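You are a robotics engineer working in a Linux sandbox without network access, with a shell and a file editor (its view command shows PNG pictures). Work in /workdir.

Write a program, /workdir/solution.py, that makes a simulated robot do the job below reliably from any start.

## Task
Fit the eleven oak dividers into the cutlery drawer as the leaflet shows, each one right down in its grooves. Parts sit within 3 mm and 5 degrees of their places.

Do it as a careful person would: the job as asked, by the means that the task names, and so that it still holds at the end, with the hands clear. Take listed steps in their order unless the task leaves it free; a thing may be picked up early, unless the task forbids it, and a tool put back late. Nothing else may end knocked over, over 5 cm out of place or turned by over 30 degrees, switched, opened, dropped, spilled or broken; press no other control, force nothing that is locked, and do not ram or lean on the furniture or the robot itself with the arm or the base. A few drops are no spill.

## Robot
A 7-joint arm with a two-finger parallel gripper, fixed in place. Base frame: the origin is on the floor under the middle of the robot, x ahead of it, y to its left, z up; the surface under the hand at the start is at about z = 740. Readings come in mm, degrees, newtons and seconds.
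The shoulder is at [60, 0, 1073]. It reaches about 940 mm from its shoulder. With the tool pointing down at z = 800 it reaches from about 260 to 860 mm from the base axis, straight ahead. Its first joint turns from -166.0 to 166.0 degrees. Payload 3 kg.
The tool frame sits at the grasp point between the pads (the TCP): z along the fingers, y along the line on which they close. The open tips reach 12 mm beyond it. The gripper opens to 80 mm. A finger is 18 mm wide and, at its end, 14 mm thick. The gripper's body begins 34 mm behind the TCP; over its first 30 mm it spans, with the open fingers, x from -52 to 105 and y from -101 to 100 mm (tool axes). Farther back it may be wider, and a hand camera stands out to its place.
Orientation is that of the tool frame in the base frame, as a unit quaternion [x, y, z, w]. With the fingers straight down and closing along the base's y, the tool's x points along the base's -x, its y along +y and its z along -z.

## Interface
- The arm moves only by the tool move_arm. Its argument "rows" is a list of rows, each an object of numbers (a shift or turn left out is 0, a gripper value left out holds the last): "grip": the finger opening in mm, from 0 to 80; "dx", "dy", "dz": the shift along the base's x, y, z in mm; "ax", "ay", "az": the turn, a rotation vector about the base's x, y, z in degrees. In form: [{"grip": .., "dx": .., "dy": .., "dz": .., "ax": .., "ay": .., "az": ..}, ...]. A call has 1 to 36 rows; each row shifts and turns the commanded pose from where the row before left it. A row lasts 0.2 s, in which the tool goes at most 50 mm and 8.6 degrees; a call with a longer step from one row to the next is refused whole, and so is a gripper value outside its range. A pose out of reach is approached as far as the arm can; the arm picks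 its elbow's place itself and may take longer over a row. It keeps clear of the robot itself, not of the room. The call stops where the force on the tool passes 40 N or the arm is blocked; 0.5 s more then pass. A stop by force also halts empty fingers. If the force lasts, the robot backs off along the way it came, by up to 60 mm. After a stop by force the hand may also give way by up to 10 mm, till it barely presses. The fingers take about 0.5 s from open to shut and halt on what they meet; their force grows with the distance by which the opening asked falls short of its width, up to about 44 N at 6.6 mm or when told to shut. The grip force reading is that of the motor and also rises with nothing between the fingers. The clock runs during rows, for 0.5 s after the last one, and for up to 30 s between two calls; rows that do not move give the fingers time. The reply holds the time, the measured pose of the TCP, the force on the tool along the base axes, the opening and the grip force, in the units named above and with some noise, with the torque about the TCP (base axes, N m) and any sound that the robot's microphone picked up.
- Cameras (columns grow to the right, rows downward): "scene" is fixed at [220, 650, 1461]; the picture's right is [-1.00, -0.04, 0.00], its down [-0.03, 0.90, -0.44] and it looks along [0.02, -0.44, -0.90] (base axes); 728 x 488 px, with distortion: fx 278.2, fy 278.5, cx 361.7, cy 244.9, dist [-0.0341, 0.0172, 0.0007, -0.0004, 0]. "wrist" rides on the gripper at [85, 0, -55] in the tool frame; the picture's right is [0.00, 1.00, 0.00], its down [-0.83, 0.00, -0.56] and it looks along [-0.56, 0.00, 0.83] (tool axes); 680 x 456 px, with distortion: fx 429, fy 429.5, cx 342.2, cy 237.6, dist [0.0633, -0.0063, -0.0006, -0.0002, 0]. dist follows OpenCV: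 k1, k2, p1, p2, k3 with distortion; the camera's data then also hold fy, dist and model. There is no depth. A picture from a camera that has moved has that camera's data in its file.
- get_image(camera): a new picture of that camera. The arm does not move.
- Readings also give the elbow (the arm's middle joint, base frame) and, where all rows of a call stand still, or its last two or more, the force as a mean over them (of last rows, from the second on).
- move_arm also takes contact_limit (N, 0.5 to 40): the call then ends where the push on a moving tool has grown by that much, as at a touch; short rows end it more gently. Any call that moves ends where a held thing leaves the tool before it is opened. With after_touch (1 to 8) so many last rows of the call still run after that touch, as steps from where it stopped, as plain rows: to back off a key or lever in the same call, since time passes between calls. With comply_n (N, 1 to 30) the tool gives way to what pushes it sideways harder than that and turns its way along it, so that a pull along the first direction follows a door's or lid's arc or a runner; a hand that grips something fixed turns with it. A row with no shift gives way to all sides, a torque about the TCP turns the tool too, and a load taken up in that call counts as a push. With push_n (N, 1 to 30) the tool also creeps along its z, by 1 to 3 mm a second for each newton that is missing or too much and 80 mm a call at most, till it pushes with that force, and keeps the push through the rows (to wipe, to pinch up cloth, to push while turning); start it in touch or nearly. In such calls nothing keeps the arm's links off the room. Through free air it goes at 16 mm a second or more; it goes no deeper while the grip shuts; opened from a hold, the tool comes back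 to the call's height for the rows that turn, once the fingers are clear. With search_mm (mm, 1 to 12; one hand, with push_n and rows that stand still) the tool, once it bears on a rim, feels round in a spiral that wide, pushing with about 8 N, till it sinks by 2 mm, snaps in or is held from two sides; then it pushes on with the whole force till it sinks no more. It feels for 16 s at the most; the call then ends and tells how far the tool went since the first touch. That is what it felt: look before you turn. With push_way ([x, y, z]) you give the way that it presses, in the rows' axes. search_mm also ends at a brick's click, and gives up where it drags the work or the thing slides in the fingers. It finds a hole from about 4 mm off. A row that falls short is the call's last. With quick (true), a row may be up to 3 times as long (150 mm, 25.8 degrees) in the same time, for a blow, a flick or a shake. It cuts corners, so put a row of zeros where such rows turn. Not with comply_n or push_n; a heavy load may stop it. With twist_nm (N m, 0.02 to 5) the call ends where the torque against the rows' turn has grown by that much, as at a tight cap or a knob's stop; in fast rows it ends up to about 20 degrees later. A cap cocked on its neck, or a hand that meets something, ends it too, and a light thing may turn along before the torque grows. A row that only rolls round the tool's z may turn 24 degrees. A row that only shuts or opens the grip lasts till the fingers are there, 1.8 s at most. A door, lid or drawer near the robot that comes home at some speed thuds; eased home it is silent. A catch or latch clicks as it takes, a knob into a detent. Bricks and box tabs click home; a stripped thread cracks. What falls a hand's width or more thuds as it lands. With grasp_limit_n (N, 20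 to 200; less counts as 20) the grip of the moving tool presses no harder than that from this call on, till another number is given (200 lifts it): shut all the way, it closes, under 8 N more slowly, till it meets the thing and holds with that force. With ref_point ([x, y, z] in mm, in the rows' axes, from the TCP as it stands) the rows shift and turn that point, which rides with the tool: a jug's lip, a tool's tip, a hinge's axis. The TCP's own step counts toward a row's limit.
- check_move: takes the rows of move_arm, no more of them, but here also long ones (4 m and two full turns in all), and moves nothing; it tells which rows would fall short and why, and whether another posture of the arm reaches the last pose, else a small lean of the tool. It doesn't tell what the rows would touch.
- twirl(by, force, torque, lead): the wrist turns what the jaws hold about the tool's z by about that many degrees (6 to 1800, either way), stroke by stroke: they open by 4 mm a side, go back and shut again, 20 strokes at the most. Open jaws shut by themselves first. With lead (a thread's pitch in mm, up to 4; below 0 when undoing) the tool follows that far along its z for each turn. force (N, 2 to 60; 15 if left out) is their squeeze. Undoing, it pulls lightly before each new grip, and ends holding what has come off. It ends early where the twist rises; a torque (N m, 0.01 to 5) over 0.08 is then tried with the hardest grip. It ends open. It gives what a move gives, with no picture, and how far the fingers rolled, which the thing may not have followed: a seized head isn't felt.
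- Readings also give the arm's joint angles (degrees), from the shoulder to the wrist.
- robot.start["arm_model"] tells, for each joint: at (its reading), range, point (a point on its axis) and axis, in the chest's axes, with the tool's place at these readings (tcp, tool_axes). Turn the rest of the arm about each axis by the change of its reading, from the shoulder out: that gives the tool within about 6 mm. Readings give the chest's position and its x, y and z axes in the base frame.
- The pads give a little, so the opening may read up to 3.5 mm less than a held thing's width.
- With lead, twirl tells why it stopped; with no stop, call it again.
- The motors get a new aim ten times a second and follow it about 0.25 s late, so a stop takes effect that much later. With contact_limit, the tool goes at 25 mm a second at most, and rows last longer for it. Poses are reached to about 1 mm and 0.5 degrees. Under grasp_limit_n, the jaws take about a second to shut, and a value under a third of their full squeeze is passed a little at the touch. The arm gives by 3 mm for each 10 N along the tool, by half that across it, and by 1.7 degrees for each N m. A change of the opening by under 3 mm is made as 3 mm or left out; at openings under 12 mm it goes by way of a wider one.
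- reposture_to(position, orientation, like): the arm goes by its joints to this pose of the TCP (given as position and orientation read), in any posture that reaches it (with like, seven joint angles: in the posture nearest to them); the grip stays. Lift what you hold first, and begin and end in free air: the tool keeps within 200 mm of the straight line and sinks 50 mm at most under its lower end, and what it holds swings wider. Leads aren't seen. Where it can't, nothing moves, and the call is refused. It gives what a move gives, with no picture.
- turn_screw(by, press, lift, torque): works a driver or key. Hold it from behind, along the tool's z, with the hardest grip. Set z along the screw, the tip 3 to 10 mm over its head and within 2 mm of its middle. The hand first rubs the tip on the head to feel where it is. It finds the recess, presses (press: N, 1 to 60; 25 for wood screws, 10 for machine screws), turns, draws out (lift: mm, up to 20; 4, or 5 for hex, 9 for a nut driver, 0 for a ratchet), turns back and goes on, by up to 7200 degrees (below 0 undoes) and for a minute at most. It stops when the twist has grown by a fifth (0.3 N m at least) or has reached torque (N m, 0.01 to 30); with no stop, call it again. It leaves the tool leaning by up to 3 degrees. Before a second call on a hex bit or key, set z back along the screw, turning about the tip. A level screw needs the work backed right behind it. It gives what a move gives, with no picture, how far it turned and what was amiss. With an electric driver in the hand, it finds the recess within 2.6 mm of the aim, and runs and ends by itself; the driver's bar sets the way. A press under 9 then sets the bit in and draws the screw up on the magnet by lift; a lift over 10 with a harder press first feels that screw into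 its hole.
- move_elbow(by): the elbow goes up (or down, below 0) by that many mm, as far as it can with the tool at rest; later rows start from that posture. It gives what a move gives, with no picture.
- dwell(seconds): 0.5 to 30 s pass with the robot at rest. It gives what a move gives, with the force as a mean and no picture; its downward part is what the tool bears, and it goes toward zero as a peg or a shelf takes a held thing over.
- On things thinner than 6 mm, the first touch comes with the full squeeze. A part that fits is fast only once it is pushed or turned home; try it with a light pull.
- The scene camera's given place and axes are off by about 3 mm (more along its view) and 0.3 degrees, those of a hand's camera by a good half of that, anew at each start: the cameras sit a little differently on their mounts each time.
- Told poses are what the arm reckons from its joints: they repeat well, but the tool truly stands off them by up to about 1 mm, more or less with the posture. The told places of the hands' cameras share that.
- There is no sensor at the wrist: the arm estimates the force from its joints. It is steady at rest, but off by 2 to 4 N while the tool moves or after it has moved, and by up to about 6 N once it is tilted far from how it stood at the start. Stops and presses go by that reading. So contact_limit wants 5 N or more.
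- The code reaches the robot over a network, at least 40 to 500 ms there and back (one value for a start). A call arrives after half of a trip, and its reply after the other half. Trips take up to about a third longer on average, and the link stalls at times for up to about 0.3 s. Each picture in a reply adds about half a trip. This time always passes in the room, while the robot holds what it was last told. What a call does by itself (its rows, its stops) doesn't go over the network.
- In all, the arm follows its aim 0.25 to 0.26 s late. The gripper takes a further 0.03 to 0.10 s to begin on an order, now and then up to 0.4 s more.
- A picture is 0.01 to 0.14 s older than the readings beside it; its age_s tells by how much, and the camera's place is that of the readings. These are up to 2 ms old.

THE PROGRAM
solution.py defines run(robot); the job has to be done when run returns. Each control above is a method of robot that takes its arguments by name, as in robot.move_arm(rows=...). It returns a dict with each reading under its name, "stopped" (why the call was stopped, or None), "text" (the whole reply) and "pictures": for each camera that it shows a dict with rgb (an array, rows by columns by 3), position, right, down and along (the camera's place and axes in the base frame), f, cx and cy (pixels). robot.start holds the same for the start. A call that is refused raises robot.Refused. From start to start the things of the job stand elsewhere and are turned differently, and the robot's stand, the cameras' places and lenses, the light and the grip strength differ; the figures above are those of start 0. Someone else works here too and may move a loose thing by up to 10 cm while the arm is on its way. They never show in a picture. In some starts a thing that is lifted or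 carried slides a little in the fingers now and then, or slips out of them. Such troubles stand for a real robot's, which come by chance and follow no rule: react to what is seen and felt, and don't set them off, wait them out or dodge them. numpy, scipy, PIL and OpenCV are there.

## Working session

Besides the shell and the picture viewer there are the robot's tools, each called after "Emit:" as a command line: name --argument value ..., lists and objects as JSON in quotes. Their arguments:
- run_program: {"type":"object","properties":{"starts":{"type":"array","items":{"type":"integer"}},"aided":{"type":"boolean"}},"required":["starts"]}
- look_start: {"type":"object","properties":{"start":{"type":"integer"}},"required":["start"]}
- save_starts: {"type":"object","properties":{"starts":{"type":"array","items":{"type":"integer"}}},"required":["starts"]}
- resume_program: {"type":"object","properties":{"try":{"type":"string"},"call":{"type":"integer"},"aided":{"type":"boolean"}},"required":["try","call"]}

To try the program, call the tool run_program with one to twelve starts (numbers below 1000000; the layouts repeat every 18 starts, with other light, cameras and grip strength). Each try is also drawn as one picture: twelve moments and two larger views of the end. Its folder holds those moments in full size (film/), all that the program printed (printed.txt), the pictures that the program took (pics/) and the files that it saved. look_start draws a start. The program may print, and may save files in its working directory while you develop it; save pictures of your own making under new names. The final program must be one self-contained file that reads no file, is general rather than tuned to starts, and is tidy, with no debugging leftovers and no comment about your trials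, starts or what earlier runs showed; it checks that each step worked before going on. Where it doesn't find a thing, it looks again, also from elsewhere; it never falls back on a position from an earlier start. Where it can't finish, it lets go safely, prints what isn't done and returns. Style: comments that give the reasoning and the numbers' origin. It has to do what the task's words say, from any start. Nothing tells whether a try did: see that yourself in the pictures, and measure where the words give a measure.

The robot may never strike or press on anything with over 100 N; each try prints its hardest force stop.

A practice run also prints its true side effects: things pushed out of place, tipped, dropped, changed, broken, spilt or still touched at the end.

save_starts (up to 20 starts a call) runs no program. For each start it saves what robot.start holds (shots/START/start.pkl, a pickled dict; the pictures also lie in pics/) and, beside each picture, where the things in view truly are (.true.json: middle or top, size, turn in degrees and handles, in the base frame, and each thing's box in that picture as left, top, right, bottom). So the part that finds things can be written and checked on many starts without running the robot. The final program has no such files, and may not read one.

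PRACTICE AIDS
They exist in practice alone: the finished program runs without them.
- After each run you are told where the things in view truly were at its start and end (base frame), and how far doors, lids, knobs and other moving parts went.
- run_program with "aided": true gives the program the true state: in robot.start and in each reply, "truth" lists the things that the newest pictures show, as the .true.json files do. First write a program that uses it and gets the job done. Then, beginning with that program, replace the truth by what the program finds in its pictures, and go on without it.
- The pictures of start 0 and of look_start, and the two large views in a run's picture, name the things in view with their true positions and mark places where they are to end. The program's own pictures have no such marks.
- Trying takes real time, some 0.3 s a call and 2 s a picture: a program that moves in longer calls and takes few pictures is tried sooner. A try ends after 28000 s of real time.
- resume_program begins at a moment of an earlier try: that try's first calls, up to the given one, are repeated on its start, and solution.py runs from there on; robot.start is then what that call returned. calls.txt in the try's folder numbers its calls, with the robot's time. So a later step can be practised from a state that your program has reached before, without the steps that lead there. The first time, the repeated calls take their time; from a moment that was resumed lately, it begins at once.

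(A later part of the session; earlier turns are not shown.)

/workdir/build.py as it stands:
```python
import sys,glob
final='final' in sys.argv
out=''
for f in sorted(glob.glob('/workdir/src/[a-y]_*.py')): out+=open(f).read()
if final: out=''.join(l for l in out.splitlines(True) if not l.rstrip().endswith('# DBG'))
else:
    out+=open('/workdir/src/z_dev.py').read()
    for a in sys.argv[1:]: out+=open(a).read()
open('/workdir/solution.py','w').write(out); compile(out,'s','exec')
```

```bash
cd /workdir && sed -n 420,819p src/c_job.py
```

```text
            pictures = self.look_round(spot[:3, 3], self.arm.azimuth(spot) + turn)
            # The falling board may have pushed a stand a little.
            for stand in self.stands:
                any(self.follow(stand, picture) for picture in pictures[1::2])
            fits = locate(pictures, kind, [(thing.whole(), thing.pose) for thing in things],
                          self.oak - 0.05, [self.loose])
            LOG(' seek', len(pictures), [(parts_of(inv(self.drawer.pose) @ f.pose), f.hits.sum(), f.support, f.depth) for f in fits[:3]])  # DBG
            # A board in plain view shows some 70 % of its edges; chance fits get up to 50 %.
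            found += [fit for fit in fits[:1] if fit.support > 0.45 and fit.hits.sum() > 2 * SIZES[kind][0]]
            if found and found[-1].support > 0.6:
                break
        if not found:
            raise Trouble(f'the {kind} that was lost could not be found')
        return max(found, key=lambda fit: fit.support).pose

    def grips(self, kind, board):
        """Grips from above on a board at this pose, the handiest first."""
        length, thickness = SIZES[kind]
        options = []

        def add(cost, board, on_board, width, fit):
            # The pads turn the board into their middle plane, so the hand may come a little askew.
            for roll in (0, -6, 6) if width == HEIGHT else (0, -14, 14):
                tool = board @ on_board @ pose(roll=roll)
                if tilt_of(tool) < 42:
                    options.append((cost + abs(roll) + tilt_of(tool) / 4, Grip(tool, inv(on_board), width, fit)))

        for flip, turn, pitch in itertools.product(ways_up(kind), (0, 180), range(0, 21, 5)):
            add(pitch / 2 - 100, board @ flip, pose(yaw=turn) @ working_grip(kind, pitch), thickness, True)
        for quarter in range(4):
            side = pose(z=-HEIGHT / 2, roll=90 * quarter)
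            # By its width, the tips pass the board's far face or, where it lies flat, stop short of it.
            width, heights = ((thickness, (21, 26)), (HEIGHT, (0, 13 - thickness / 2, 16 - thickness / 2)))[quarter % 2]
            for height, turn, pitch, x in itertools.product(
                    heights, (0, 180), (0, -12, 12, -25, 25, -40, 40, -55, 55), span(length / 2 - 20, (length - 40) / 12)):
                cost = 2 * (height - heights[0]) + abs(pitch) / 4 + abs(abs(x) - 60) / 10
                add(cost, board, side @ pose(x, 0, height, pitch=pitch, yaw=turn) @ DOWN, width, False)
        return [grip for _, grip in sorted(options, key=lambda option: option[0])]

    def rests(self, kind, standing):
        """Poses on the front panel's top, on which a board can be put down to be gripped anew.

        The hand that stands a board up lies on its side with one finger under it, so that end
        of the board juts out beyond the panel, toward the robot.
        """
        (back, _, _), (face, end, top) = FRONT
        turns = ways_up(kind) if standing else [pose(roll=roll) @ pose(z=HEIGHT / 2) for roll in (90, -90)]
        height = HEIGHT if standing else SIZES[kind][1] / 2
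        return [self.drawer.pose @ pose((back + face) / 2, self.robot_side() * (end - inset), top + height, yaw=yaw) @ turn
                for inset in (100, 45, 30, 18) for yaw in (90, -90) for turn in turns]

    def plan(self, kind, board):
        """A grip on the loose board, and where to put it down unless that grip will do for fitting."""
        arm, clearance = self.arm, self.gauge([self.drawer] + self.stands)
        toward_robot = self.drawer.pose[:3, 1] * self.robot_side()
        grips = [grip for grip in self.grips(kind, board) if arm.reaches(grip.tool)]
        hands = {width: hand_points(width + 9) for width in (SIZES[kind][1], HEIGHT)}

        def free(tool, width, margin):
            hand = carry(tool, hands[width])
            return clearance(hand) > margin and self.off_leaflet(hand)

        @functools.cache
        def room(i):
            """How far a grip keeps off other things, and its palm and camera off the board."""
            grip = grips[i]
            hand = carry(grip.tool, hands[grip.width])
            behind = hand[hands[grip.width][:, 2] < -30]
            own = distances(carry(inv(board), behind), BOARDS[kind].boxes).min() - 2
            return min(clearance(hand), own) if self.off_leaflet(hand) else -1

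        def handy(tool, width):
            upright = tilt_of(tool) < 58 and abs(tool[2, 1]) < 0.1 and arm.reaches(tool)
            sideways = abs(tool[2, 1]) > 0.99 and tool[:3, 0] @ toward_robot > 0.88
            return (upright or sideways) and free(tool, width, 4)

        # What cannot be stood up at once is first laid flat where the hand is free to choose.
        for standing, margin in ((True, 2.5), (True, 0.6), (False, 2.5), (False, 0.6)):
            rests = self.rests(kind, standing)
            for i, grip in enumerate(grips):
                if room(i) > margin:
                    if grip.fit:
                        return grip, None
                    for rest in rests:
                        if handy(rest @ inv(grip.held), grip.width):
                            return grip, rest
        return None, None

    def draw_out(self, kind, board):
        """Drags a board at which the hand cannot get to the nearest place where it can."""
        clearance = self.gauge([self.drawer] + self.stands)
        length, thickness = SIZES[kind]
        points, middle = carry(board, BOARDS[kind].points[::3]), carry(board, (0, 0, -HEIGHT / 2))
        resting = min(clearance(points + (0, 0, 2)), 0) - 1
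        # Drawn off whatever it leans on, it will lie flat at the height of its lowest point.
        flat = pose(*middle[:2], points[:, 2].min() + thickness / 2 + 1, yaw=yaw_of(board))
        lying = flat @ pose(roll=90) @ pose(z=HEIGHT / 2)
        grips = [flat @ pose(end * (length / 2 - 32), 0, 15 - thickness / 2, pitch=pitch, yaw=turn) @ DOWN
                 for end in (1, -1, 0) for pitch in (0, -25, 25) for turn in (0, 180)]
        tools = []
        for along, across in itertools.product((0, 35, -35, 70, -70), (0, 0.25, -0.25, 0.5, -0.5)):
            spot = carry(flat, (along, across * np.ptp(carry(inv(flat), points)[:, 1]), 0))
            near = points[np.linalg.norm((points - spot)[:, :2], axis=1) < 28, 2]
            if len(near):
                # Beside the drawer, the hand only fits if it is about square to it.
                tip = pose(*spot[:2], near.max() - 2, yaw=yaw_of(self.drawer.pose))
                leans = poses_from([0], [0], [0], [0], (0, -10, 10, -22, 22, -35, 35),
                                   np.add.outer((0, 6, -6, 15, -15), (0, 90, 180, 270)).ravel())[0]
                tools += list(tip @ leans @ pose(z=TIP + 3) @ DOWN)

        def free(tool, hand):
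            placed = carry(tool, hand)
            return self.arm.reaches(tool, 4) and clearance(placed) > 1.5 and self.off_leaflet(placed)

        def on_table(point):
            """The table's edge is not known, but the table is as deep as the front panel is wide."""
            x, y, _ = carry(inv(self.drawer.pose), point)
            return y * self.robot_side() < 130 and abs(x) < 500

        shut, opened = hand_points(0), hand_points(HEIGHT + 9)
        tools = [tool for tool in tools if free(tool, shut)]
        for shift in sorted(itertools.product(span(195, 15), span(195, 15), [0]), key=np.linalg.norm)[5:]:
            end = pose(*shift)
            there = carry(end @ lying, BOARDS[kind].points[::3])
            if not (on_table(middle + shift) and clearance(there) > -0.5 and self.off_leaflet(there)
                    and any(free(end @ grip, opened) for grip in grips)):
                continue
            way = [between(end, np.eye(4), share) for share in np.linspace(0, 1, 16)]
            if all(clearance(carry(T, points) + (0, 0, 2)) > resting for T in way):
                for tool in tools:
                    if on_table(carry(end @ tool, (0, 0, TIP))) and all(free(T @ tool, shut) for T in way):
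                        LOG(' DRAW', shift)  # DBG
                        self.travel(pose(z=62) @ tool)
                        self.drag(tool, shift)
                        self.loose = end @ lying
                        return
        raise Trouble(f'the {kind} lies where the hand cannot get at it')

    def put_down(self, rest, opening):
        arm, tool = self.arm, rest @ inv(self.held)
        self.travel(pose(z=60) @ tool)
        arm.move(pose(z=8) @ tool, step=10)
        arm.move(pose(z=-1.5) @ tool, step=1.5, contact_limit=8)
        arm.grip(opening)
        self.loose, self.kind = arm.tool @ self.held, None
        arm.move(arm.aim @ pose(z=-45), step=6)

    def set_aside(self):
        """Stands the held board on the front panel."""
        rests = self.rests(self.kind, True)[:2 * len(ways_up(self.kind))]
        self.put_down(min(rests, key=lambda rest: gap(rest @ inv(self.held), self.arm.aim)[1]), OPENING)

    def retrieve(self, place):
        """One step toward having the loose board in a working grip. True if it is in its place."""
        arm, kind = self.arm, place.kind
        self.loose = board = self.seek(kind)
        off = carry(inv(self.drawer.pose @ place.pose) @ board, corners((-100, 0, -HEIGHT), (100, 0, 0)))
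        if np.abs(off[:, 1]).max() < 2.5 and off[:, 2].max() < 12 and self.press_home(place):
            return True
        grip, rest = self.plan(kind, board)
        if grip is None:
            self.draw_out(kind, board)
            return False
        LOG(' plan', grip.width, grip.fit, parts_of(inv(grip.held) @ DOWN), 'tilt', tilt_of(grip.tool), 'rest', rest is not None and (parts_of(inv(self.drawer.pose) @ rest), tilt_of(rest @ inv(grip.held))))  # DBG
        self.travel(grip.tool @ pose(z=-70))
        arm.grip(grip.width + 9)
        if self.seize(grip.tool, grip.width):
            self.kind, self.held = kind, grip.held
            self.lift()
            if rest is None:
                self.loose = None
            else:
                self.put_down(rest, grip.width + 9)
        return False

    # ------------------------------------------------------------ fitting a board

    def lift(self):
        """Draws the board up slowly, as it may still stick between things."""
        self.arm.move(pose(z=25) @ self.arm.aim, step=5)

    def way_round(self, place):
        """The place's pose in the drawer, turned end for end where that suits the hand better."""
        clearance = self.gauge([self.drawer])

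        def cost(T):
            tool = self.drawer.pose @ T @ inv(self.held)
            cramped = clearance(carry(pose(z=20) @ tool, hand_points(OPENING))) < 1
            return not self.arm.reaches(tool), cramped, abs(self.arm.wrist_for(tool) + 45)

        turns = (0,) if place.kind == 'end liner' else (0, 180)
        return min((place.pose @ pose(yaw=turn) for turn in turns), key=cost)

    def hover(self, place):
        """Measures the drawer and the held board anew. Gives the grooves, or None if that fails."""
        arm, kind = self.arm, place.kind
        for aside in (0, 18, -18, 0):
            seat = self.way_round(place)
            x, y = seat[:2, 3]

            def over(x):
                """The tool's pose with the board over that x of the drawer, and the way it looks."""
                board = self.drawer.pose @ pose(x - seat[0, 3]) @ seat @ pose(y=aside)
                tool = raised(board @ inv(self.held), CRUISE)
                return tool, pose(*board[:3, 3], yaw=heading_of(tool))

            tool, middle = over(np.clip(x, -140, 140))
            self.travel(arm.aimed(tool, carry(middle, (-30, 0, 0))))
            if not self.follow(self.drawer, self.look()):
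                self.find(self.drawer)
                continue
            # Then with the pale floor behind all of the board's end, from 30 mm inside the nearer wall.
            tool, middle = over(np.clip(x, -140, 140) if kind in CROSSWISE else FRONT_BAY)
            lower_edge = carry(tool @ self.held, (np.sign(self.held[0, 0]) * SIZES[kind][0] / 2, 0, -HEIGHT))
            self.travel(arm.aimed(tool, carry(middle, (-77, 0, -HEIGHT)), lower_edge))
            fit = fit_held(arm.look(), kind, self.held)
            g = grip_on(self.held)  # DBG
            LOG('  held', parts_of(inv(self.held @ g) @ fit.pose @ g), 'sup', fit.support_along(0), fit.support_along(1), fit.support_along(2))  # DBG
            if fit.support_along(0)[0] > 0.7 and fit.support > 0.75:
                self.held, self.crease = fit.pose, fit.crease
                return Grooves(kind, self.drawer.pose, seat, self.held, arm.shoulder)
        return None

    def where(self, grooves, label):  # DBG
        g, arm = grooves, self.arm  # DBG
        length, thickness = SIZES[self.kind]  # DBG
        B = inv(g.mouth) @ arm.tool @ self.held  # DBG
        p = carry(B, [(e * length / 2, g.side * thickness / 2, -HEIGHT) for e in (g.end, -g.end)])  # DBG
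        LOG('   at', label, 'along', g.end * p[0, 0] - length / 2, 'across', g.side * p[:, 1] - thickness / 2 + p[:, 2] * np.tan(np.radians(g.side * parts_of(B)[3])), 'depth', -p[:, 2], 'F', arm.force @ g.mouth[:3, :3] * [g.end, g.side, 1], 'M', np.array(arm.reply['moment']) @ g.mouth[:3, :3])  # DBG

    def steer(self, grooves, *stages, **options):
        return self.arm.move(*(grooves.board(*stage) @ inv(self.held) for stage in stages), **options)

    def depths(self, grooves):
        """How deep the two ends are in the grooves. An end that is caught pivots the board."""
        picture = self.arm.look()
        crease = crease_row(picture, self.kind, self.held)
        LOG('   crease', crease - self.crease)  # DBG
        # The light moves the crease by up to 4 rows, which is one degree.
        if abs(crease - self.crease) > 4:
            self.held, self.crease = pivoted(picture, self.kind, self.held, crease - self.crease), crease
        LOG('   depths', grooves.depths(self.arm.tool @ self.held))  # DBG
        return grooves.depths(self.arm.tool @ self.held)

    def enter(self, grooves):
        """Feels the board 14 mm into its grooves. True if both ends have gone in.

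        Leant over, the board shows the grooves only a corner, which finds them from 2 mm off.
        Each stage starts to one side of the aim and goes past it, so that a wall stops the board
        whatever the arm's error; the arm and the pads give way by the rest.
        """
        # At this depth the leant board takes up all but 2.4 mm of the groove's width.
        dip = (SIZES[self.kind][1] - 1.6) * np.tan(np.radians(LEAN)) + 0.5
        self.travel(raised(grooves.board(-1.3, -1.3, -25, 6, 5.5) @ inv(self.held), self.arm.aim[2, 3]))
        if not self.steer(grooves, (-1.3, -1.3, -25, 6, 5.5), (-1.3, -1.3, -4, LEAN, 5.5), step=20, turn=4):
            return False
        self.where(grooves, 'above')  # DBG
        stages = [(-1.3, -1.3, dip, LEAN, 5.5),      # the leading corner dips into its groove
                  (1.6, -1.3, dip, LEAN, 5.5),       # and goes along to the groove's bottom,
                  (1.6, -1.3, dip, LEAN, -3),        # which lets the other end down into its own
                  (1.0, 2.2, dip, LEAN, -3),         # both ends go across to the grooves' sides
                  (0.6, 2.0, 5.5, 0, -2),            # and about those the board is stood up
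                  (0.3, 0.5, 14, 0)]
        for stage in stages:
            went = self.steer(grooves, stage, step=1.5, turn=2.5, contact_limit=20)
            self.where(grooves, stages.index(stage))  # DBG
            if not went:
                return False
        return self.depths(grooves).min() > 4

    def lower(self, grooves):
        """Takes the board down until the fingertips are at the grooves' mouth. True if it followed."""
        # At the front, the finger widens 16 mm above its tip and only so far fits beside the panel.
        stop = self.drawer.pose[2, 3] + FRONT[1][2] - 16 if grooves.at_front else grooves.mouth[2, 3] + 2
        tips = carry(grooves.board(0, 0, 0) @ inv(self.held), corners((-9, 0, TIP), (9, 0, TIP)))
        deepest = tips[:, 2].min() - stop
        if grooves.at_front:
            self.steer(grooves, (0.3, 0.5, deepest, 2), step=3, contact_limit=12)
            self.where(grooves, 'down')  # DBG
            return True
        # Halfway down, a two-slot divider's slots have to pass the bottoms of the three-slot ones.
        for depth, step in ((HEIGHT / 2 - 4, 3), (deepest, 1.5)):
            for _ in range(3):
                went = self.steer(grooves, (0.3, 0.5, depth), step=step, contact_limit=9)
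                self.where(grooves, 'down')  # DBG
                if went:
                    break
                reached = grooves.depths(self.arm.tool @ self.held).mean() + 1.2
                ring = [(0.3 + 1.8 * np.cos(a), 0.3 + 1.8 * np.sin(a), reached)
                        for a in np.radians(np.arange(45, 406, 90))]
                self.steer(grooves, *ring, (0.5, 0.4, reached), step=1.2, contact_limit=20)
                self.where(grooves, 'wiggled')  # DBG
        return self.depths(grooves).min() > 18

    def press(self, place, along):
        """Presses on a board with the shut fingers. Gives how far its top stands proud there."""
        arm = self.arm
        spot = self.drawer.pose @ place.pose @ pose(along)
        turn = min((0, 180), key=lambda turn: abs(wrap(yaw_of(spot) + turn - heading_of(arm.aim))))
        if place.kind == 'end liner':
            # Leant inward, the fingers miss the drawer's end, which is 6 mm higher.
            spot = spot @ pose(y=8, roll=-10)
        tool = spot @ pose(z=TIP, yaw=turn) @ DOWN
        touched = self.touch(tool)
        proud = arm.tool[2, 3] - tool[2, 3]
        LOG(' press', along, proud, touched, arm.force)  # DBG
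        arm.move(raised(arm.aim, max(tool[2, 3] + 62, arm.aim[2, 3] + 20)), step=12)
        return proud if touched else np.inf

    def press_home(self, place):
        """Presses a board right down. True if the fingers then feel its top at the height due."""
        middle = 28 * (place.kind == 'three-slot divider')       # beside the middle slot
        proud = self.press(place, middle)
        if 2 < proud < 24:
            # A board that is cocked in its grooves comes free when its higher end is pressed.
            for end in (1, -1):
                self.press(place, end * (SIZES[place.kind][0] / 2 - 32))
            proud = self.press(place, middle)
        return -4 < proud <= 2

    def insert(self, place):
        """One try at fitting the held board. True if it is right down; else it is held or loose."""
        arm = self.arm
        grooves = self.hover(place)
        if grooves is None:
            # It has shifted too far in the fingers to be measured: it is gripped anew.
            self.set_aside()
            return False
        if not (self.enter(grooves) and self.lower(grooves)):
            LOG(' RETRY')  # DBG
            arm.move(raised(arm.aim, self.drawer.pose[2, 3] + 75), step=6)
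            return False
        arm.grip(15 if grooves.at_front else OPENING)
        self.loose, self.kind = self.drawer.pose @ place.pose, None
        arm.move(pose(z=25) @ arm.aim, step=8)
        return self.press_home(place)

    def fit(self, place):
        """Brings one board from its stand into its place, whatever happens to it on the way."""
        for step in range(18):
            try:
                if step == 0:
                    self.pick(place.kind)
                elif self.insert(place) if self.kind else self.retrieve(place):
                    self.loose = None
                    self.drawer.boards.append(place)
                    return
            except Slipped:
                LOG(' SLIPPED', parts_of(inv(self.drawer.pose) @ self.arm.tool @ self.held))  # DBG
                self.loose, self.kind = self.arm.tool @ self.held, None
                self.arm.grip(OPENING)
        raise Trouble(f'the {place.kind} would not go into its grooves')

    def doubtful(self):
        """The places whose boards do not look right down in them, seen from four sides."""
        drawer = self.drawer
        self.find(drawer)
        pictures = self.look_round(drawer.pose[:3, 3], self.outward(drawer.pose, 1))
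        places = []
        for place in drawer.boards:
            top = TOPS[place.kind]
            top = Shape(top.points, top.along, np.sort(carry(inv(place.pose), drawer.shape().boxes), 1))
            fit = Fit([(picture, top) for picture in pictures],
                      lambda x: [inv(picture.camera) @ drawer.pose @ place.pose @ pose(0, *x[:2], pitch=x[2])
                                 for picture in pictures], (0.5, 3, 1), (5, 4, 3, 2, 2))
            proud = fit.x[1] + abs(np.radians(fit.x[2])) * SIZES[place.kind][0] / 2
            LOG(' final', place.kind, fit.x, proud, fit.support)  # DBG
            if fit.support < 0.5 or proud > 2:
                places.append(place)
        return places

    def run(self):
        self.calibrate()
        for stand in self.stands:
            self.find(stand)
        for place in PLACES:
            LOG('==', place.kind)  # DBG
            self.fit(place)
        for place in self.doubtful():
            if not self.press_home(place):
                raise Trouble(f'a {place.kind} is not right down in its grooves')

    def withdraw(self):
        """Lets go of a board that is still held, and raises the hand clear of everything."""
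        arm = self.arm
        with contextlib.suppress(Trouble, Slipped, arm.robot.Refused):
            if self.kind:
                self.set_aside()
        with contextlib.suppress(Slipped, arm.robot.Refused):
            arm.move(raised(arm.aim, max(arm.aim[2, 3], CRUISE + 40)), step=20)


def run(robot):
    job = Job(robot)
    try:
        job.run()
    except (Trouble, robot.Refused) as trouble:
        missing = [place.kind for place in PLACES[len(job.drawer.boards):]]
        print(f'Not done: {trouble}. Still to be fitted: {", ".join(missing) or "none"}.')
    job.withdraw()
```

```bash
cd /workdir && cat src/b_arm.py src/z_dev.py dropper.py; cat ev.sh brief.sh mkresume.py
```

```text
# ---------------------------------------------------------------- the arm

DOWN = pose(pitch=180)   # fingers down; the camera is behind them and looks along +x
MOUNT = pose(85, 0, -55, roll=-34.2, yaw=90)     # the wrist camera in the tool's frame, as told
TIP = 12.0               # the fingers reach this far beyond the TCP
CRUISE = TABLE_Z + 190   # height of the TCP at which a held board passes 3 cm over the front panel


def hand_points(opening):
    """Points on the fingers, the hand, its camera and the wrist behind them (tool frame)."""
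    fingers = [(x, side * (opening / 2 + share * (14 + max(0, -4 - z) * 0.56)), z)
               for x in (-9, 0, 9) for side in (1, -1) for share in (0, 0.5, 1)
               for z in np.linspace(-34, TIP, 10)]
    underside = [(x, y, -np.interp(abs(y), (88, 98, 102), (34, 41, 50)))
                 for x in range(-32, 33, 8) for y in range(-102, 103, 6)]
    flanks = [(x, y, z) for x in (-32, 0, 32) for y in range(-102, 103, 17) for z in (-55, -75, -95)]
    camera = [(x, y, z) for x in range(38, 103, 8) for y in (-24, -8, 8, 24) for z in (-49, -85)]
    wrist = [(55 * np.cos(a), 55 * np.sin(a), z) for a in np.radians(range(0, 360, 30))
             for z in range(-240, -59, 30)]
    return np.array(fingers + underside + flanks + camera + wrist, float)


class Trouble(Exception):
    """A step did not work, and trying it again has not helped."""


class Slipped(Exception):
    """The board has left the fingers."""


def tilt_of(tool):
    """How far the fingers are from pointing straight down."""
    return np.degrees(np.arccos(np.clip(-tool[2, 2], -1, 1)))


def heading_of(tool):
    return yaw_of(tool @ DOWN)


def raised(T, z):
    """The same pose at another height."""
    return pose(z=z - T[2, 3]) @ T


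def between(a, b, share):
    turn = Rotation.from_matrix(b[:3, :3] @ a[:3, :3].T).as_rotvec()
    T = np.eye(4)
    T[:3, :3] = Rotation.from_rotvec(share * turn).as_matrix() @ a[:3, :3]
    T[:3, 3] = a[:3, 3] + share * (b[:3, 3] - a[:3, 3])
    return T


def difference(a, b):
    """Shift and rotation vector that lead from pose a to pose b, in the base's axes."""
    turn = Rotation.from_matrix(b[:3, :3] @ a[:3, :3].T).as_rotvec(degrees=True)
    return np.r_[b[:3, 3] - a[:3, 3], turn]


def gap(a, b):
    """How far two poses are apart, in mm and in degrees."""
    return np.linalg.norm(difference(a, b).reshape(2, 3), axis=1)


class Arm:
    """The robot, moved by poses. `aim` is the commanded pose, `tool` the measured one."""

    def __init__(self, robot):
        self.robot = robot
        # The readings lie a constant millimetre or so off the poses told with the pictures.
        # All poses here are reckoned as the pictures have them.
        self.offset = np.zeros(3)
        self.read(robot.start)
        self.aim = Picture(robot.start['pictures']['wrist']).told @ inv(MOUNT)
        self.offset, self.tool = (self.aim - self.tool)[:3, 3], self.aim
        self.shoulder = np.add(robot.start['chest position'], robot.start['arm_model']['point'][0])
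        self.correction = np.eye(4)      # from the camera's told pose to its true one
        self.load = 0.0                  # the opening at which something is held

    def read(self, reply):
        self.tool = pose(*self.offset + reply['position'])
        self.tool[:3, :3] = Rotation.from_quat(reply['orientation']).as_matrix()
        self.width, self.joints = reply['width'], reply['joint angles']
        self.force = np.array(reply['wrist_force'], float)
        self.reply = reply  # DBG

    def move(self, *targets, step=40.0, turn=8.0, **options):
        """Goes straight through the targets, `step` mm a row at most. True if it got there."""
        path = [self.aim]
        for target in targets:
            count = int(np.ceil(max(*gap(path[-1], target) / (step, turn), 1)))
            path += [between(path[-1], target, (i + 1) / count) for i in range(count)]
        for first in range(0, len(path) - 1, 35):
            part = path[first:first + 36]
            rows = [dict(zip(('dx', 'dy', 'dz', 'ax', 'ay', 'az'), difference(a, b).tolist()))
                    for a, b in zip(part, part[1:])]
            reply = self.robot.move_arm(rows=rows + [{'dz': 0.0}], **options)
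            self.read(reply)
            LOG('  mv', len(rows), 'e', difference(part[-1], self.tool), 'F', self.force, 'M', reply['moment'], 'w', self.width, 'j', np.round(self.joints).astype(int).tolist(), 't', reply['time_s'], reply['stopped'] or '')  # DBG
            if self.width < self.load - 4:
                self.aim, self.load = self.tool, 0.0
                raise Slipped
            if reply['stopped'] or gap(part[-1], self.tool)[0] > 8:
                if not reply['stopped']: LOG('  SHORT', reply['text'].replace('\n', ' | '))  # DBG
                # The robot takes its aim back along the path to where the tool has got.
                fine = [between(a, b, s) for a, b in zip(part, part[1:]) for s in np.arange(0, 1.01, 0.1)]
                self.aim = min(fine, key=lambda T: gap(T, self.tool).sum())
                if gap(self.aim, self.tool)[0] > 2:
                    self.aim = self.tool
                return False
            self.aim = part[-1]
        if 'contact_limit' not in options:
            # The tool goes in steps of 1 mm and 0.5 degrees, so one reading in free air tells
            # little; an error that lasts is taken in over several.
            self.aim = between(self.aim, self.tool, 0.3)
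        return True

    def grip(self, width):
        self.read(self.robot.move_arm(rows=[{'grip': float(width)}, {'dz': 0.0}]))
        self.load = self.width * (width == 0)
        LOG('  grip', width, self.width, self.reply['grasp_force'], 'F', self.force)  # DBG

    def azimuth(self, tool):
        x, y, _ = tool[:3, 3] - self.shoulder
        return np.degrees(np.arctan2(y, x))

    def wrist_for(self, tool):
        """The last joint's angle at a pose, taken in the middle 360 degrees of its range.

        Its range is -209 to 119; with the tool down it is the arm's azimuth less the heading.
        """
        return wrap(self.azimuth(tool) - heading_of(tool) + 45) - 45

    def reaches(self, tool, spare=14):
        """Whether a pose keeps 14 mm short of the stretched arm and some degrees off the wrist's stops.

        From the arm's model: the wrist is 207 mm behind the TCP and 88 mm nearer to the shoulder,
        and gets 719 mm from the shoulder at most.
        """
        wrist = carry(tool, (0, 0, -207)) - self.shoulder
        along = wrist @ tool[:3, 2]
        across = np.linalg.norm(wrist - along * tool[:3, 2]) - 88
        return np.hypot(along, across) < 705 and abs(self.wrist_for(tool) + 45) < 164 - spare

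    def route(self, target, height):
        """Poses that swing from above the tool to above the target, at least at that height."""
        start, end = (raised(T, max(T[2, 3], height)) for T in (self.aim, target))
        swing = self.azimuth(end) - self.azimuth(start)
        # Of the two ways round, the one that keeps the last joint within its range.
        turn = wrap(heading_of(end) - heading_of(start))
        turn += 360 * round((swing - (self.wrist_for(end) - self.joints[6]) - turn) / 360)
        unturned = pose(*end[:3, 3], yaw=-turn) @ pose(*-end[:3, 3]) @ end
        count = int(max(gap(start, end)[0] / 28, (abs(turn) + gap(start, unturned)[1]) / 5)) + 1
        path = [start]
        for i in range(1, count + 1):
            share = (1 - np.cos(np.pi * i / count)) / 2      # eases in and out
            T = between(start, unturned, share)
            path.append(pose(*T[:3, 3], yaw=share * turn) @ pose(*-T[:3, 3]) @ T)
        return path

    def swing(self, target, height):
        return self.move(*self.route(target, height), target, step=45, turn=8.3)

    def perch(self, azimuth):
        """A pose high over the table's near edge, well away from everything."""
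        return pose(*self.shoulder[:2], TABLE_Z + 390, yaw=azimuth) @ pose(400) @ DOWN

    def unwind(self):
        """Brings the elbow back over the line from the shoulder to the hand."""
        azimuth = self.azimuth(self.aim)
        perch = self.perch(azimuth)
        self.swing(perch, CRUISE + 60)
        self.read(self.robot.reposture_to(position=(perch[:3, 3] - self.offset).tolist(),
                                          orientation=Rotation.from_matrix(perch[:3, :3]).as_quat().tolist(),
                                          like=[azimuth, -20, 0, 130, 0, 70, 0]))
        LOG(' UNWIND', self.joints, difference(perch, self.tool), self.reply['time_s'], self.reply['stopped'])  # DBG
        self.aim = self.tool

    def aimed(self, tool, point, past=None):
        """The pose shifted level so that the camera sees a point straight ahead, or behind `past`."""
        camera = tool @ MOUNT
        way = camera[:3, 2] if past is None else past - camera[:3, 3]
        seen = camera[:3, 3] + way * (point[2] - camera[2, 3]) / way[2]
        return pose(*(point - seen)) @ tool

    def viewpoint(self, point, heading, distance, pitch=0.0):
        """The pose from which the camera sees a point from that distance."""
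        tool = pose(yaw=heading) @ pose(pitch=-pitch) @ DOWN
        return pose(*(point - carry(tool @ MOUNT, (0, 0, distance)))) @ tool

    def look(self):
        picture = Picture(self.robot.get_image(camera='wrist')['pictures']['wrist'])
        picture.tool = picture.told @ inv(MOUNT)
        picture.camera = picture.told @ self.correction
        for side in (1, -1):
            for thick, low, high in ((15, -8, TIP), (28, -34, -3)):
                finger = corners((-10, side * self.width / 2, low), (10, side * (self.width / 2 + thick), high))
                picture.cover(carry(picture.tool, finger), 10)
        KEEP(picture, self)  # DBG
        self.offset += 0.2 * (picture.tool - self.tool)[:3, 3]
        self.tool = picture.tool
        return picture


import pickle as _pk
np.set_printoptions(precision=2, suppress=True, linewidth=250)
_N = [0]
def _f(a):
    if isinstance(a, (float, np.floating)): return f'{a:.2f}'
    if isinstance(a, (tuple, list)): return '(' + ' '.join(_f(b) for b in a) + ')'
    if isinstance(a, np.ndarray): return '[' + ' '.join(f'{b:.2f}' for b in a.ravel()) + ']'
    return str(a)
def LOG(*a):
    with open('log.txt', 'a') as f: f.write(' '.join(_f(b) for b in a) + '\n')
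def KEEP(picture, arm):
    _N[0] += 1
    job = _JOB[0]
    LOG('  PIC', _N[0], 'dtool', difference(arm.tool, picture.tool))
    state = dict(data={k: v for k, v in picture.data.items() if k != 'rgb'}, tool=picture.tool, camera=picture.camera, width=arm.width, kind=job.kind, held=job.held,
                 things=[(t.pose, [(b.kind, b.pose) for b in t.boards]) for t in [job.drawer] + job.stands], loose=job.loose, correction=arm.correction, oak=job.oak, table=job.table, aim=arm.aim)
    _pk.dump(state, open(f'p{_N[0]:03d}.pkl', 'wb'))
_JOB = [None]
_init = Job.__init__
def _new(self, robot):
    _JOB[0] = self; _init(self, robot)
Job.__init__ = _new


class _Dropper:
    """Practice only: opens the fingers at a random row of each board's first carry."""
    def __init__(self, robot):
        self._r = robot; self.done = set(); self.left = None
        self.rng = np.random.default_rng(int(robot.start['pictures']['wrist']['rgb'][::40, ::40].sum()) + _SEED)
    def __getattr__(self, n): return getattr(self._r, n)
    def move_arm(self, rows, **o):
        job = _JOB[0]; n = len(job.drawer.boards)
        if job.kind and n not in self.done and 'contact_limit' not in o and 'grip' not in rows[0]:
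            if self.left is None:
                self.left = int(self.rng.integers(4, 52)) if self.rng.random() < _P else 999
            if self.left < len(rows) - 1:
                k = self.left; rows = [dict(r) for r in rows[:k + 2]]; rows[k]['grip'] = 17.0
                self.done.add(n); self.left = None
                self._r.move_arm(rows=rows); LOG(' DROP', n, job.kind)
                self._r.move_arm(rows=[{'dz': 0.0}])
                return self._r.move_arm(rows=[{'grip': 0.0}, {'dz': 0.0}])
            self.left = max(self.left - len(rows), 0)
        elif job.kind and 'contact_limit' in o:
            self.done.add(n); self.left = None
        return self._r.move_arm(rows=rows, **o)
    def get_image(self, camera):
        r = self._r.get_image(camera=camera)
        if 'truth' in r: _pk.dump(r['truth'], open(f't{_N[0] + 1:03d}.pkl', 'wb'))
        return r
_SEED, _P = 0, 1.0
_run = run
def run(robot): _run(_Dropper(robot))
#!/bin/bash
# recovery events of a run, with picture numbers
awk '/PIC/{n=$2} /==|DROP|SLIP|seek|plan|RETRY|stopped|press|SHORT|UNWIND|DRAW|LEANS|room/{print n, $0}' /workdir/data/$1*/log.txt | grep -vE 'force on the tool changed|held thing left' | sed -E 's/\.([0-9])[0-9]([] ])/.\1\2/g; s/\) \(\[.*\)\)$/) ../; s/SHORT.*elbow[^|]*/SHORT/' | cut -c1-${2:-150}
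#!/bin/bash
# one line per board
for d in /workdir/data/$1*; do echo "## $(basename $d)"; awk '/PIC/{n=$2} /^==/{printf "\n%s %s:", n, substr($2,1,5)} /DROP/{printf " drop"} /SLIPPED/{printf " SLIP@%s", n} /^ seek/{printf " seek"} /^ plan/{printf " plan%d%s", $2, ($3=="True"?"F":($NF=="90.00)"?"S":"L"))} /RETRY/{printf " RETRY@%s", n} /^ press/{printf " p%.1f", $3} /SHORT/{printf " short@%s", n} /UNWIND/{printf " unw"} /DRAW/{printf " DRAW"} /LEANS/{printf " LEAN"} /^ room/{printf " room%s", $2} /^ find/{printf " FIND"} /stopped/&&!/changed|held thing/{printf " STOP@%s", n} /^ final/{if($(NF-1)>2||$NF<0.6) printf " DOUBT"} END{print ""}' $d/log.txt | paste -sd'|' ; done
"""python mkresume.py RUN PIC 'code' [extra.py...]: solution.py that resumes with the state saved at that picture; prints the call number."""
import sys,glob,pickle,base64,subprocess
run,n,code=sys.argv[1],int(sys.argv[2]),sys.argv[3]
d=(glob.glob(f'/workdir/data/{run}*')+glob.glob(f'/workdir/runs/{run}*'))[0]
s=pickle.load(open(f'{d}/p{n:03d}.pkl','rb')); start=int(d.split('start')[1])%18
st=pickle.load(open(f'/workdir/shots/{start}/start.pkl','rb')); s['extra']={k:st[k] for k in ('chest position','arm_model')}
calls=[l.split()[0] for l in open(d+'/calls.txt') if 'get_image' in l]
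open('/workdir/v/res.py','w').write(f'''

def run(robot):
    import base64
    s=_pk.loads(base64.b64decode({base64.b64encode(pickle.dumps(s))!r}))
    for k,v in s['extra'].items(): robot.start.setdefault(k,v)
    job=Job(robot); arm=job.arm; arm.aim=s['aim']; arm.correction=s['correction']; arm.load=arm.width*bool(s['kind'])
    for k in ('kind','held','loose','oak','table'): setattr(job,k,s[k])
    for t,(T,B) in zip([job.drawer]+job.stands,s['things']): t.pose=T; t.boards=[Place(*b) for b in B]
    job.drawer.boards=PLACES[:len(job.drawer.boards)]; place=(PLACES+[None])[len(job.drawer.boards)]
    try:
'''+''.join('        '+l+'\n' for l in code.split('\n'))+'''    except Trouble as t: print('TROUBLE',t)
''')
subprocess.run(['python','/workdir/build.py','/workdir/v/res.py']+sys.argv[4:]); print(d.split('/')[-1],'call',calls[n-1])
```

```bash
cd /workdir && python build.py final && ./brief.sh 021 && ./ev.sh 021_start14 170 | tail -50
```

```text
## 021_start1
 FIND FIND FIND|10 end: drop SLIP@11 seek plan50S seek plan12F RETRY@24 p-1.4|27 end: drop SLIP@28 seek plan12F p-1.5|37 groov: p-0.8|42 three: drop SLIP@45 seek plan50S unw seek plan10F p-0.5|59 three: drop SLIP@61 unw seek plan10F p-0.6|70 two-s: drop SLIP@72 seek plan10F p-0.8|81 two-s: drop SLIP@82 seek seek seek seek seek
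## 021_start14
 FIND FIND FIND|10 end: drop SLIP@11 seek plan50S seek plan12F p0.3|24 end: drop SLIP@25 seek plan12L seek plan12F p-0.7|39 groov: drop SLIP@42 unw seek plan12F p0.0|51 three: p0.2|56 three: drop SLIP@58 seek plan10F p0.2|67 two-s: room16 unw drop SLIP@70 seek plan50S seek plan50S unw seek plan50S unw seek plan50S unw seek plan50S unw seek plan10F p0.4|104 two-s: drop SLIP@105 seek DRAW seek DRAW unw seek DRAW STOP@120 short@120 seek plan50S seek plan50S unw seek plan50S seek plan50S seek plan50S STOP@145 unw seek plan50S seek plan50S seek plan50S unw seek plan50S seek plan50S seek plan50S unw seek plan50S seek plan50S
## 021_start17
 FIND FIND FIND|10 end: room6 unw drop SLIP@12 seek DRAW seek seek seek DRAW seek seek unw seek DRAW seek seek unw seek DRAW seek seek unw seek DRAW seek seek unw seek DRAW seek seek unw seek DRAW seek seek unw seek
## 021_start2
 FIND FIND FIND|10 end: room16 drop SLIP@12 seek plan12F p-1.3|20 end: drop SLIP@21 unw seek plan50S seek plan12F p-1.2|35 groov: p-0.8|40 three: drop SLIP@43 seek p-0.4|48 three: drop SLIP@49 seek plan50S short@54 unw seek plan10F p-0.2|63 two-s: drop SLIP@64 seek plan10F p-1.1|73 two-s: drop SLIP@74 unw seek DRAW seek seek DRAW unw seek seek DRAW seek unw seek DRAW seek seek DRAW unw seek seek DRAW seek unw seek DRAW seek seek DRAW unw seek seek DRAW seek unw seek DRAW seek DRAW seek DRAW seek unw seek DRAW seek seek DRAW unw seek seek DRAW seek unw seek DRAW
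## 021_start6
 FIND FIND FIND|10 end: room32 drop SLIP@12 seek plan12F p-0.7|20 end: drop SLIP@21 unw seek plan50S short@30 unw short@30
90  UNWIND (30.6 -28.5 0.7 138.2 0.3 70.1 -0.20) [0.2 0.5 0.5 0.0 -0.2 0.1] 855.9 None
95  seek 4 (([-57.4 49.6 -50.8 -89.4 0.0 2.6] 892 0.8 -5.40) ..
95  plan 50.0 False [-61.6 -11.0 -25.0 90.0 0.0 -0.0] tilt 6.5 rest ([-233.0 93.0 87.0 0.0 0.0 -90.0] 90.00)
95  UNWIND (3.5 -28.3 -0.2 138.0 -0.3 70.5 0.40) [0.3 -0.0 0.0 -0.2 0.2 -0.2] 926.2 None
100  seek 4 (([-234.2 94.1 86.7 -0.6 -0.1 -91.1] 859 0.9 -4.70) ..
100  plan 10.0 True [-15.6 0.0 -4.0 0.0 -0.0 0.0] tilt 0.7 rest False
104  press 0 0.3 True [-0.5 0.8 0.8]
104 == two-slot divider
105  DROP 6 two-slot divider
105  SLIPPED [23.6 -62.2 126.6 -0.2 -0.1 -9.0]
110  seek 4 (([-36.3 -90.5 -23.2 90.0 -20.3 -8.6] 856 0.8 -4.58) ..
110  DRAW (-15.0 -60.0 0)
115  seek 4 (([-36.9 -90.1 -23.2 -90.4 19.9 171.5] 841 0.8 -4.81) ..
115  DRAW (-15.0 -60.0 0)
115  UNWIND (41.4 -28.4 1.1 138.1 0.4 70.2 -0.20) [-0.3 0.3 0.2 -0.0 -0.2 -0.0] 1143.0 None
120  seek 4 (([-36.9 -90.5 -23.5 -90.7 19.7 171.5] 839 0.8 -4.68) ..
120  DRAW (-15.0 -60.0 0)
120   mv 12 e [0.9 -0.1 1.9 0.2 -0.0 -0.1] F [0.3 -0.5 -1.6] M (-0.1 0.0 -0.03) w 0.0 j (67 27 -22 130 23 27 -113) t 1192.9 stopped in row 13: the force on the tool passe
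120   SHORT| joints allow a turn about the tool's z of: [270.0, -150.0] | chest position: [-0.0, -0.1, 1072.9] | chest axes: [[1.0, 0.0, 0.0], [0.0, 1.0, 0.0], [0.0, 0.0,
125  seek 4 (([-64.8 -50.9 -51.3 -89.9 0.0 145.2] 891 0.8 -4.50) ..
125  plan 50.0 False [51.3 -0.0 -25.0 -90.0 -0.0 180.0] tilt 0.0 rest ([-233.0 108.0 87.0 0.0 0.0 90.0] 90.00)
130  seek 4 (([-64.9 -50.6 -51.3 -89.9 -0.0 145.1] 927 0.8 -4.70) ..
130  plan 50.0 False [51.3 -0.0 -25.0 -90.0 -0.0 180.0] tilt 0.0 rest ([-233.0 108.0 87.0 0.0 0.0 90.0] 90.00)
130  UNWIND (33.7 -28.3 0.7 138.1 0.1 70.3 0.10) [0.0 -0.0 -0.2 -0.2 -0.0 -0.1] 1279.2 None
135  seek 4 (([-64.6 -51.0 -51.4 -89.9 -0.0 145.2] 945 0.8 -4.24) ..
135  plan 50.0 False [51.3 -0.0 -25.0 -90.0 -0.0 180.0] tilt 0.0 rest ([-233.0 108.0 87.0 0.0 0.0 90.0] 90.00)
140  seek 4 (([-64.8 -51.0 -51.5 89.9 0.0 -34.9] 925 0.8 -4.27) ..
140  plan 50.0 False [-51.3 0.0 -25.0 -90.0 0.0 0.0] tilt 0.0 rest ([-233.0 108.0 87.0 0.0 0.0 -90.0] 90.00)
145  seek 4 (([-65.1 -50.7 -51.4 -89.9 -0.0 145.1] 930 0.8 -4.73) ..
145  plan 50.0 False [51.3 -0.0 -25.0 -90.0 -0.0 180.0] tilt 0.0 rest ([-233.0 108.0 87.0 0.0 0.0 90.0] 90.00)
145   mv 7 e [0.0 0.0 7.1 0.1 -0.0 -0.0] F [0.0 -1.1 -0.6] M (-0.0 0.0 0.04) w 58.9 j (150 -49 -124 133 -73 41 -22) t 1384.2 stopped in row 7: the force on the tool passe
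145  UNWIND (33.7 -28.4 0.7 138.1 0.3 70.1 -0.20) [0.3 -0.0 -0.2 0.0 -0.1 0.0] 1394.5 None
150  seek 4 (([-64.8 -50.8 -51.3 89.8 0.0 -34.8] 932 0.8 -4.46) ..
150  plan 50.0 False [-51.3 0.0 -25.0 -90.0 0.0 0.0] tilt 0.1 rest ([-233.0 108.0 87.0 0.0 0.0 -90.0] 90.00)
155  seek 4 (([-64.9 -50.9 -51.4 -89.9 -0.0 145.1] 933 0.8 -4.39) ..
155  plan 50.0 False [51.3 -0.0 -25.0 -90.0 -0.0 180.0] tilt 0.1 rest ([-233.0 108.0 87.0 0.0 0.0 90.0] 90.00)
160  seek 4 (([-64.8 -50.9 -51.3 -89.9 -0.0 145.1] 924 0.8 -4.48) ..
160  plan 50.0 False [51.3 -0.0 -25.0 -90.0 -0.0 180.0] tilt 0.0 rest ([-233.0 108.0 87.0 0.0 0.0 90.0] 90.00)
160  UNWIND (33.7 -28.3 0.6 138.0 0.3 70.4 -0.20) [0.0 0.0 0.3 -0.0 0.1 -0.0] 1510.1 None
165  seek 4 (([-64.8 -51.2 -51.5 -89.9 0.0 145.2] 933 0.8 -4.21) ..
165  plan 50.0 False [51.3 -0.0 -25.0 -90.0 -0.0 180.0] tilt 0.0 rest ([-233.0 108.0 87.0 0.0 0.0 90.0] 90.00)
170  seek 4 (([-64.9 -50.8 -51.6 -89.9 -0.0 145.1] 924 0.8 -4.47) ..
170  plan 50.0 False [51.3 -0.0 -25.0 -90.0 -0.0 180.0] tilt 0.1 rest ([-233.0 108.0 87.0 0.0 0.0 90.0] 90.00)
175  seek 4 (([-64.6 -50.7 -51.4 -89.9 0.0 145.1] 900 0.8 -4.39) ..
175  plan 50.0 False [51.3 -0.0 -25.0 -90.0 -0.0 180.0] tilt 0.1 rest ([-233.0 108.0 87.0 0.0 0.0 90.0] 90.00)
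175  UNWIND (33.5 -28.4 0.9 138.1 0.1 70.2 -0.20) [0.1 0.3 0.0 -0.1 -0.2 0.0] 1625.5 None
180  seek 4 (([-64.7 -51.1 -51.3 89.9 0.0 -34.8] 925 0.8 -4.15) ..
180  plan 50.0 False [-51.3 0.0 -25.0 -90.0 0.0 0.0] tilt 0.1 rest ([-233.0 108.0 87.0 0.0 0.0 -90.0] 90.00)
185  seek 4 (([-64.7 -51.1 -51.2 89.9 -0.0 -34.8] 909 0.8 -4.11) ..
185  plan 50.0 False [-51.3 0.0 -25.0 -90.0 0.0 0.0] tilt 0.0 rest ([-233.0 108.0 87.0 0.0 0.0 -90.0] 90.00)
```

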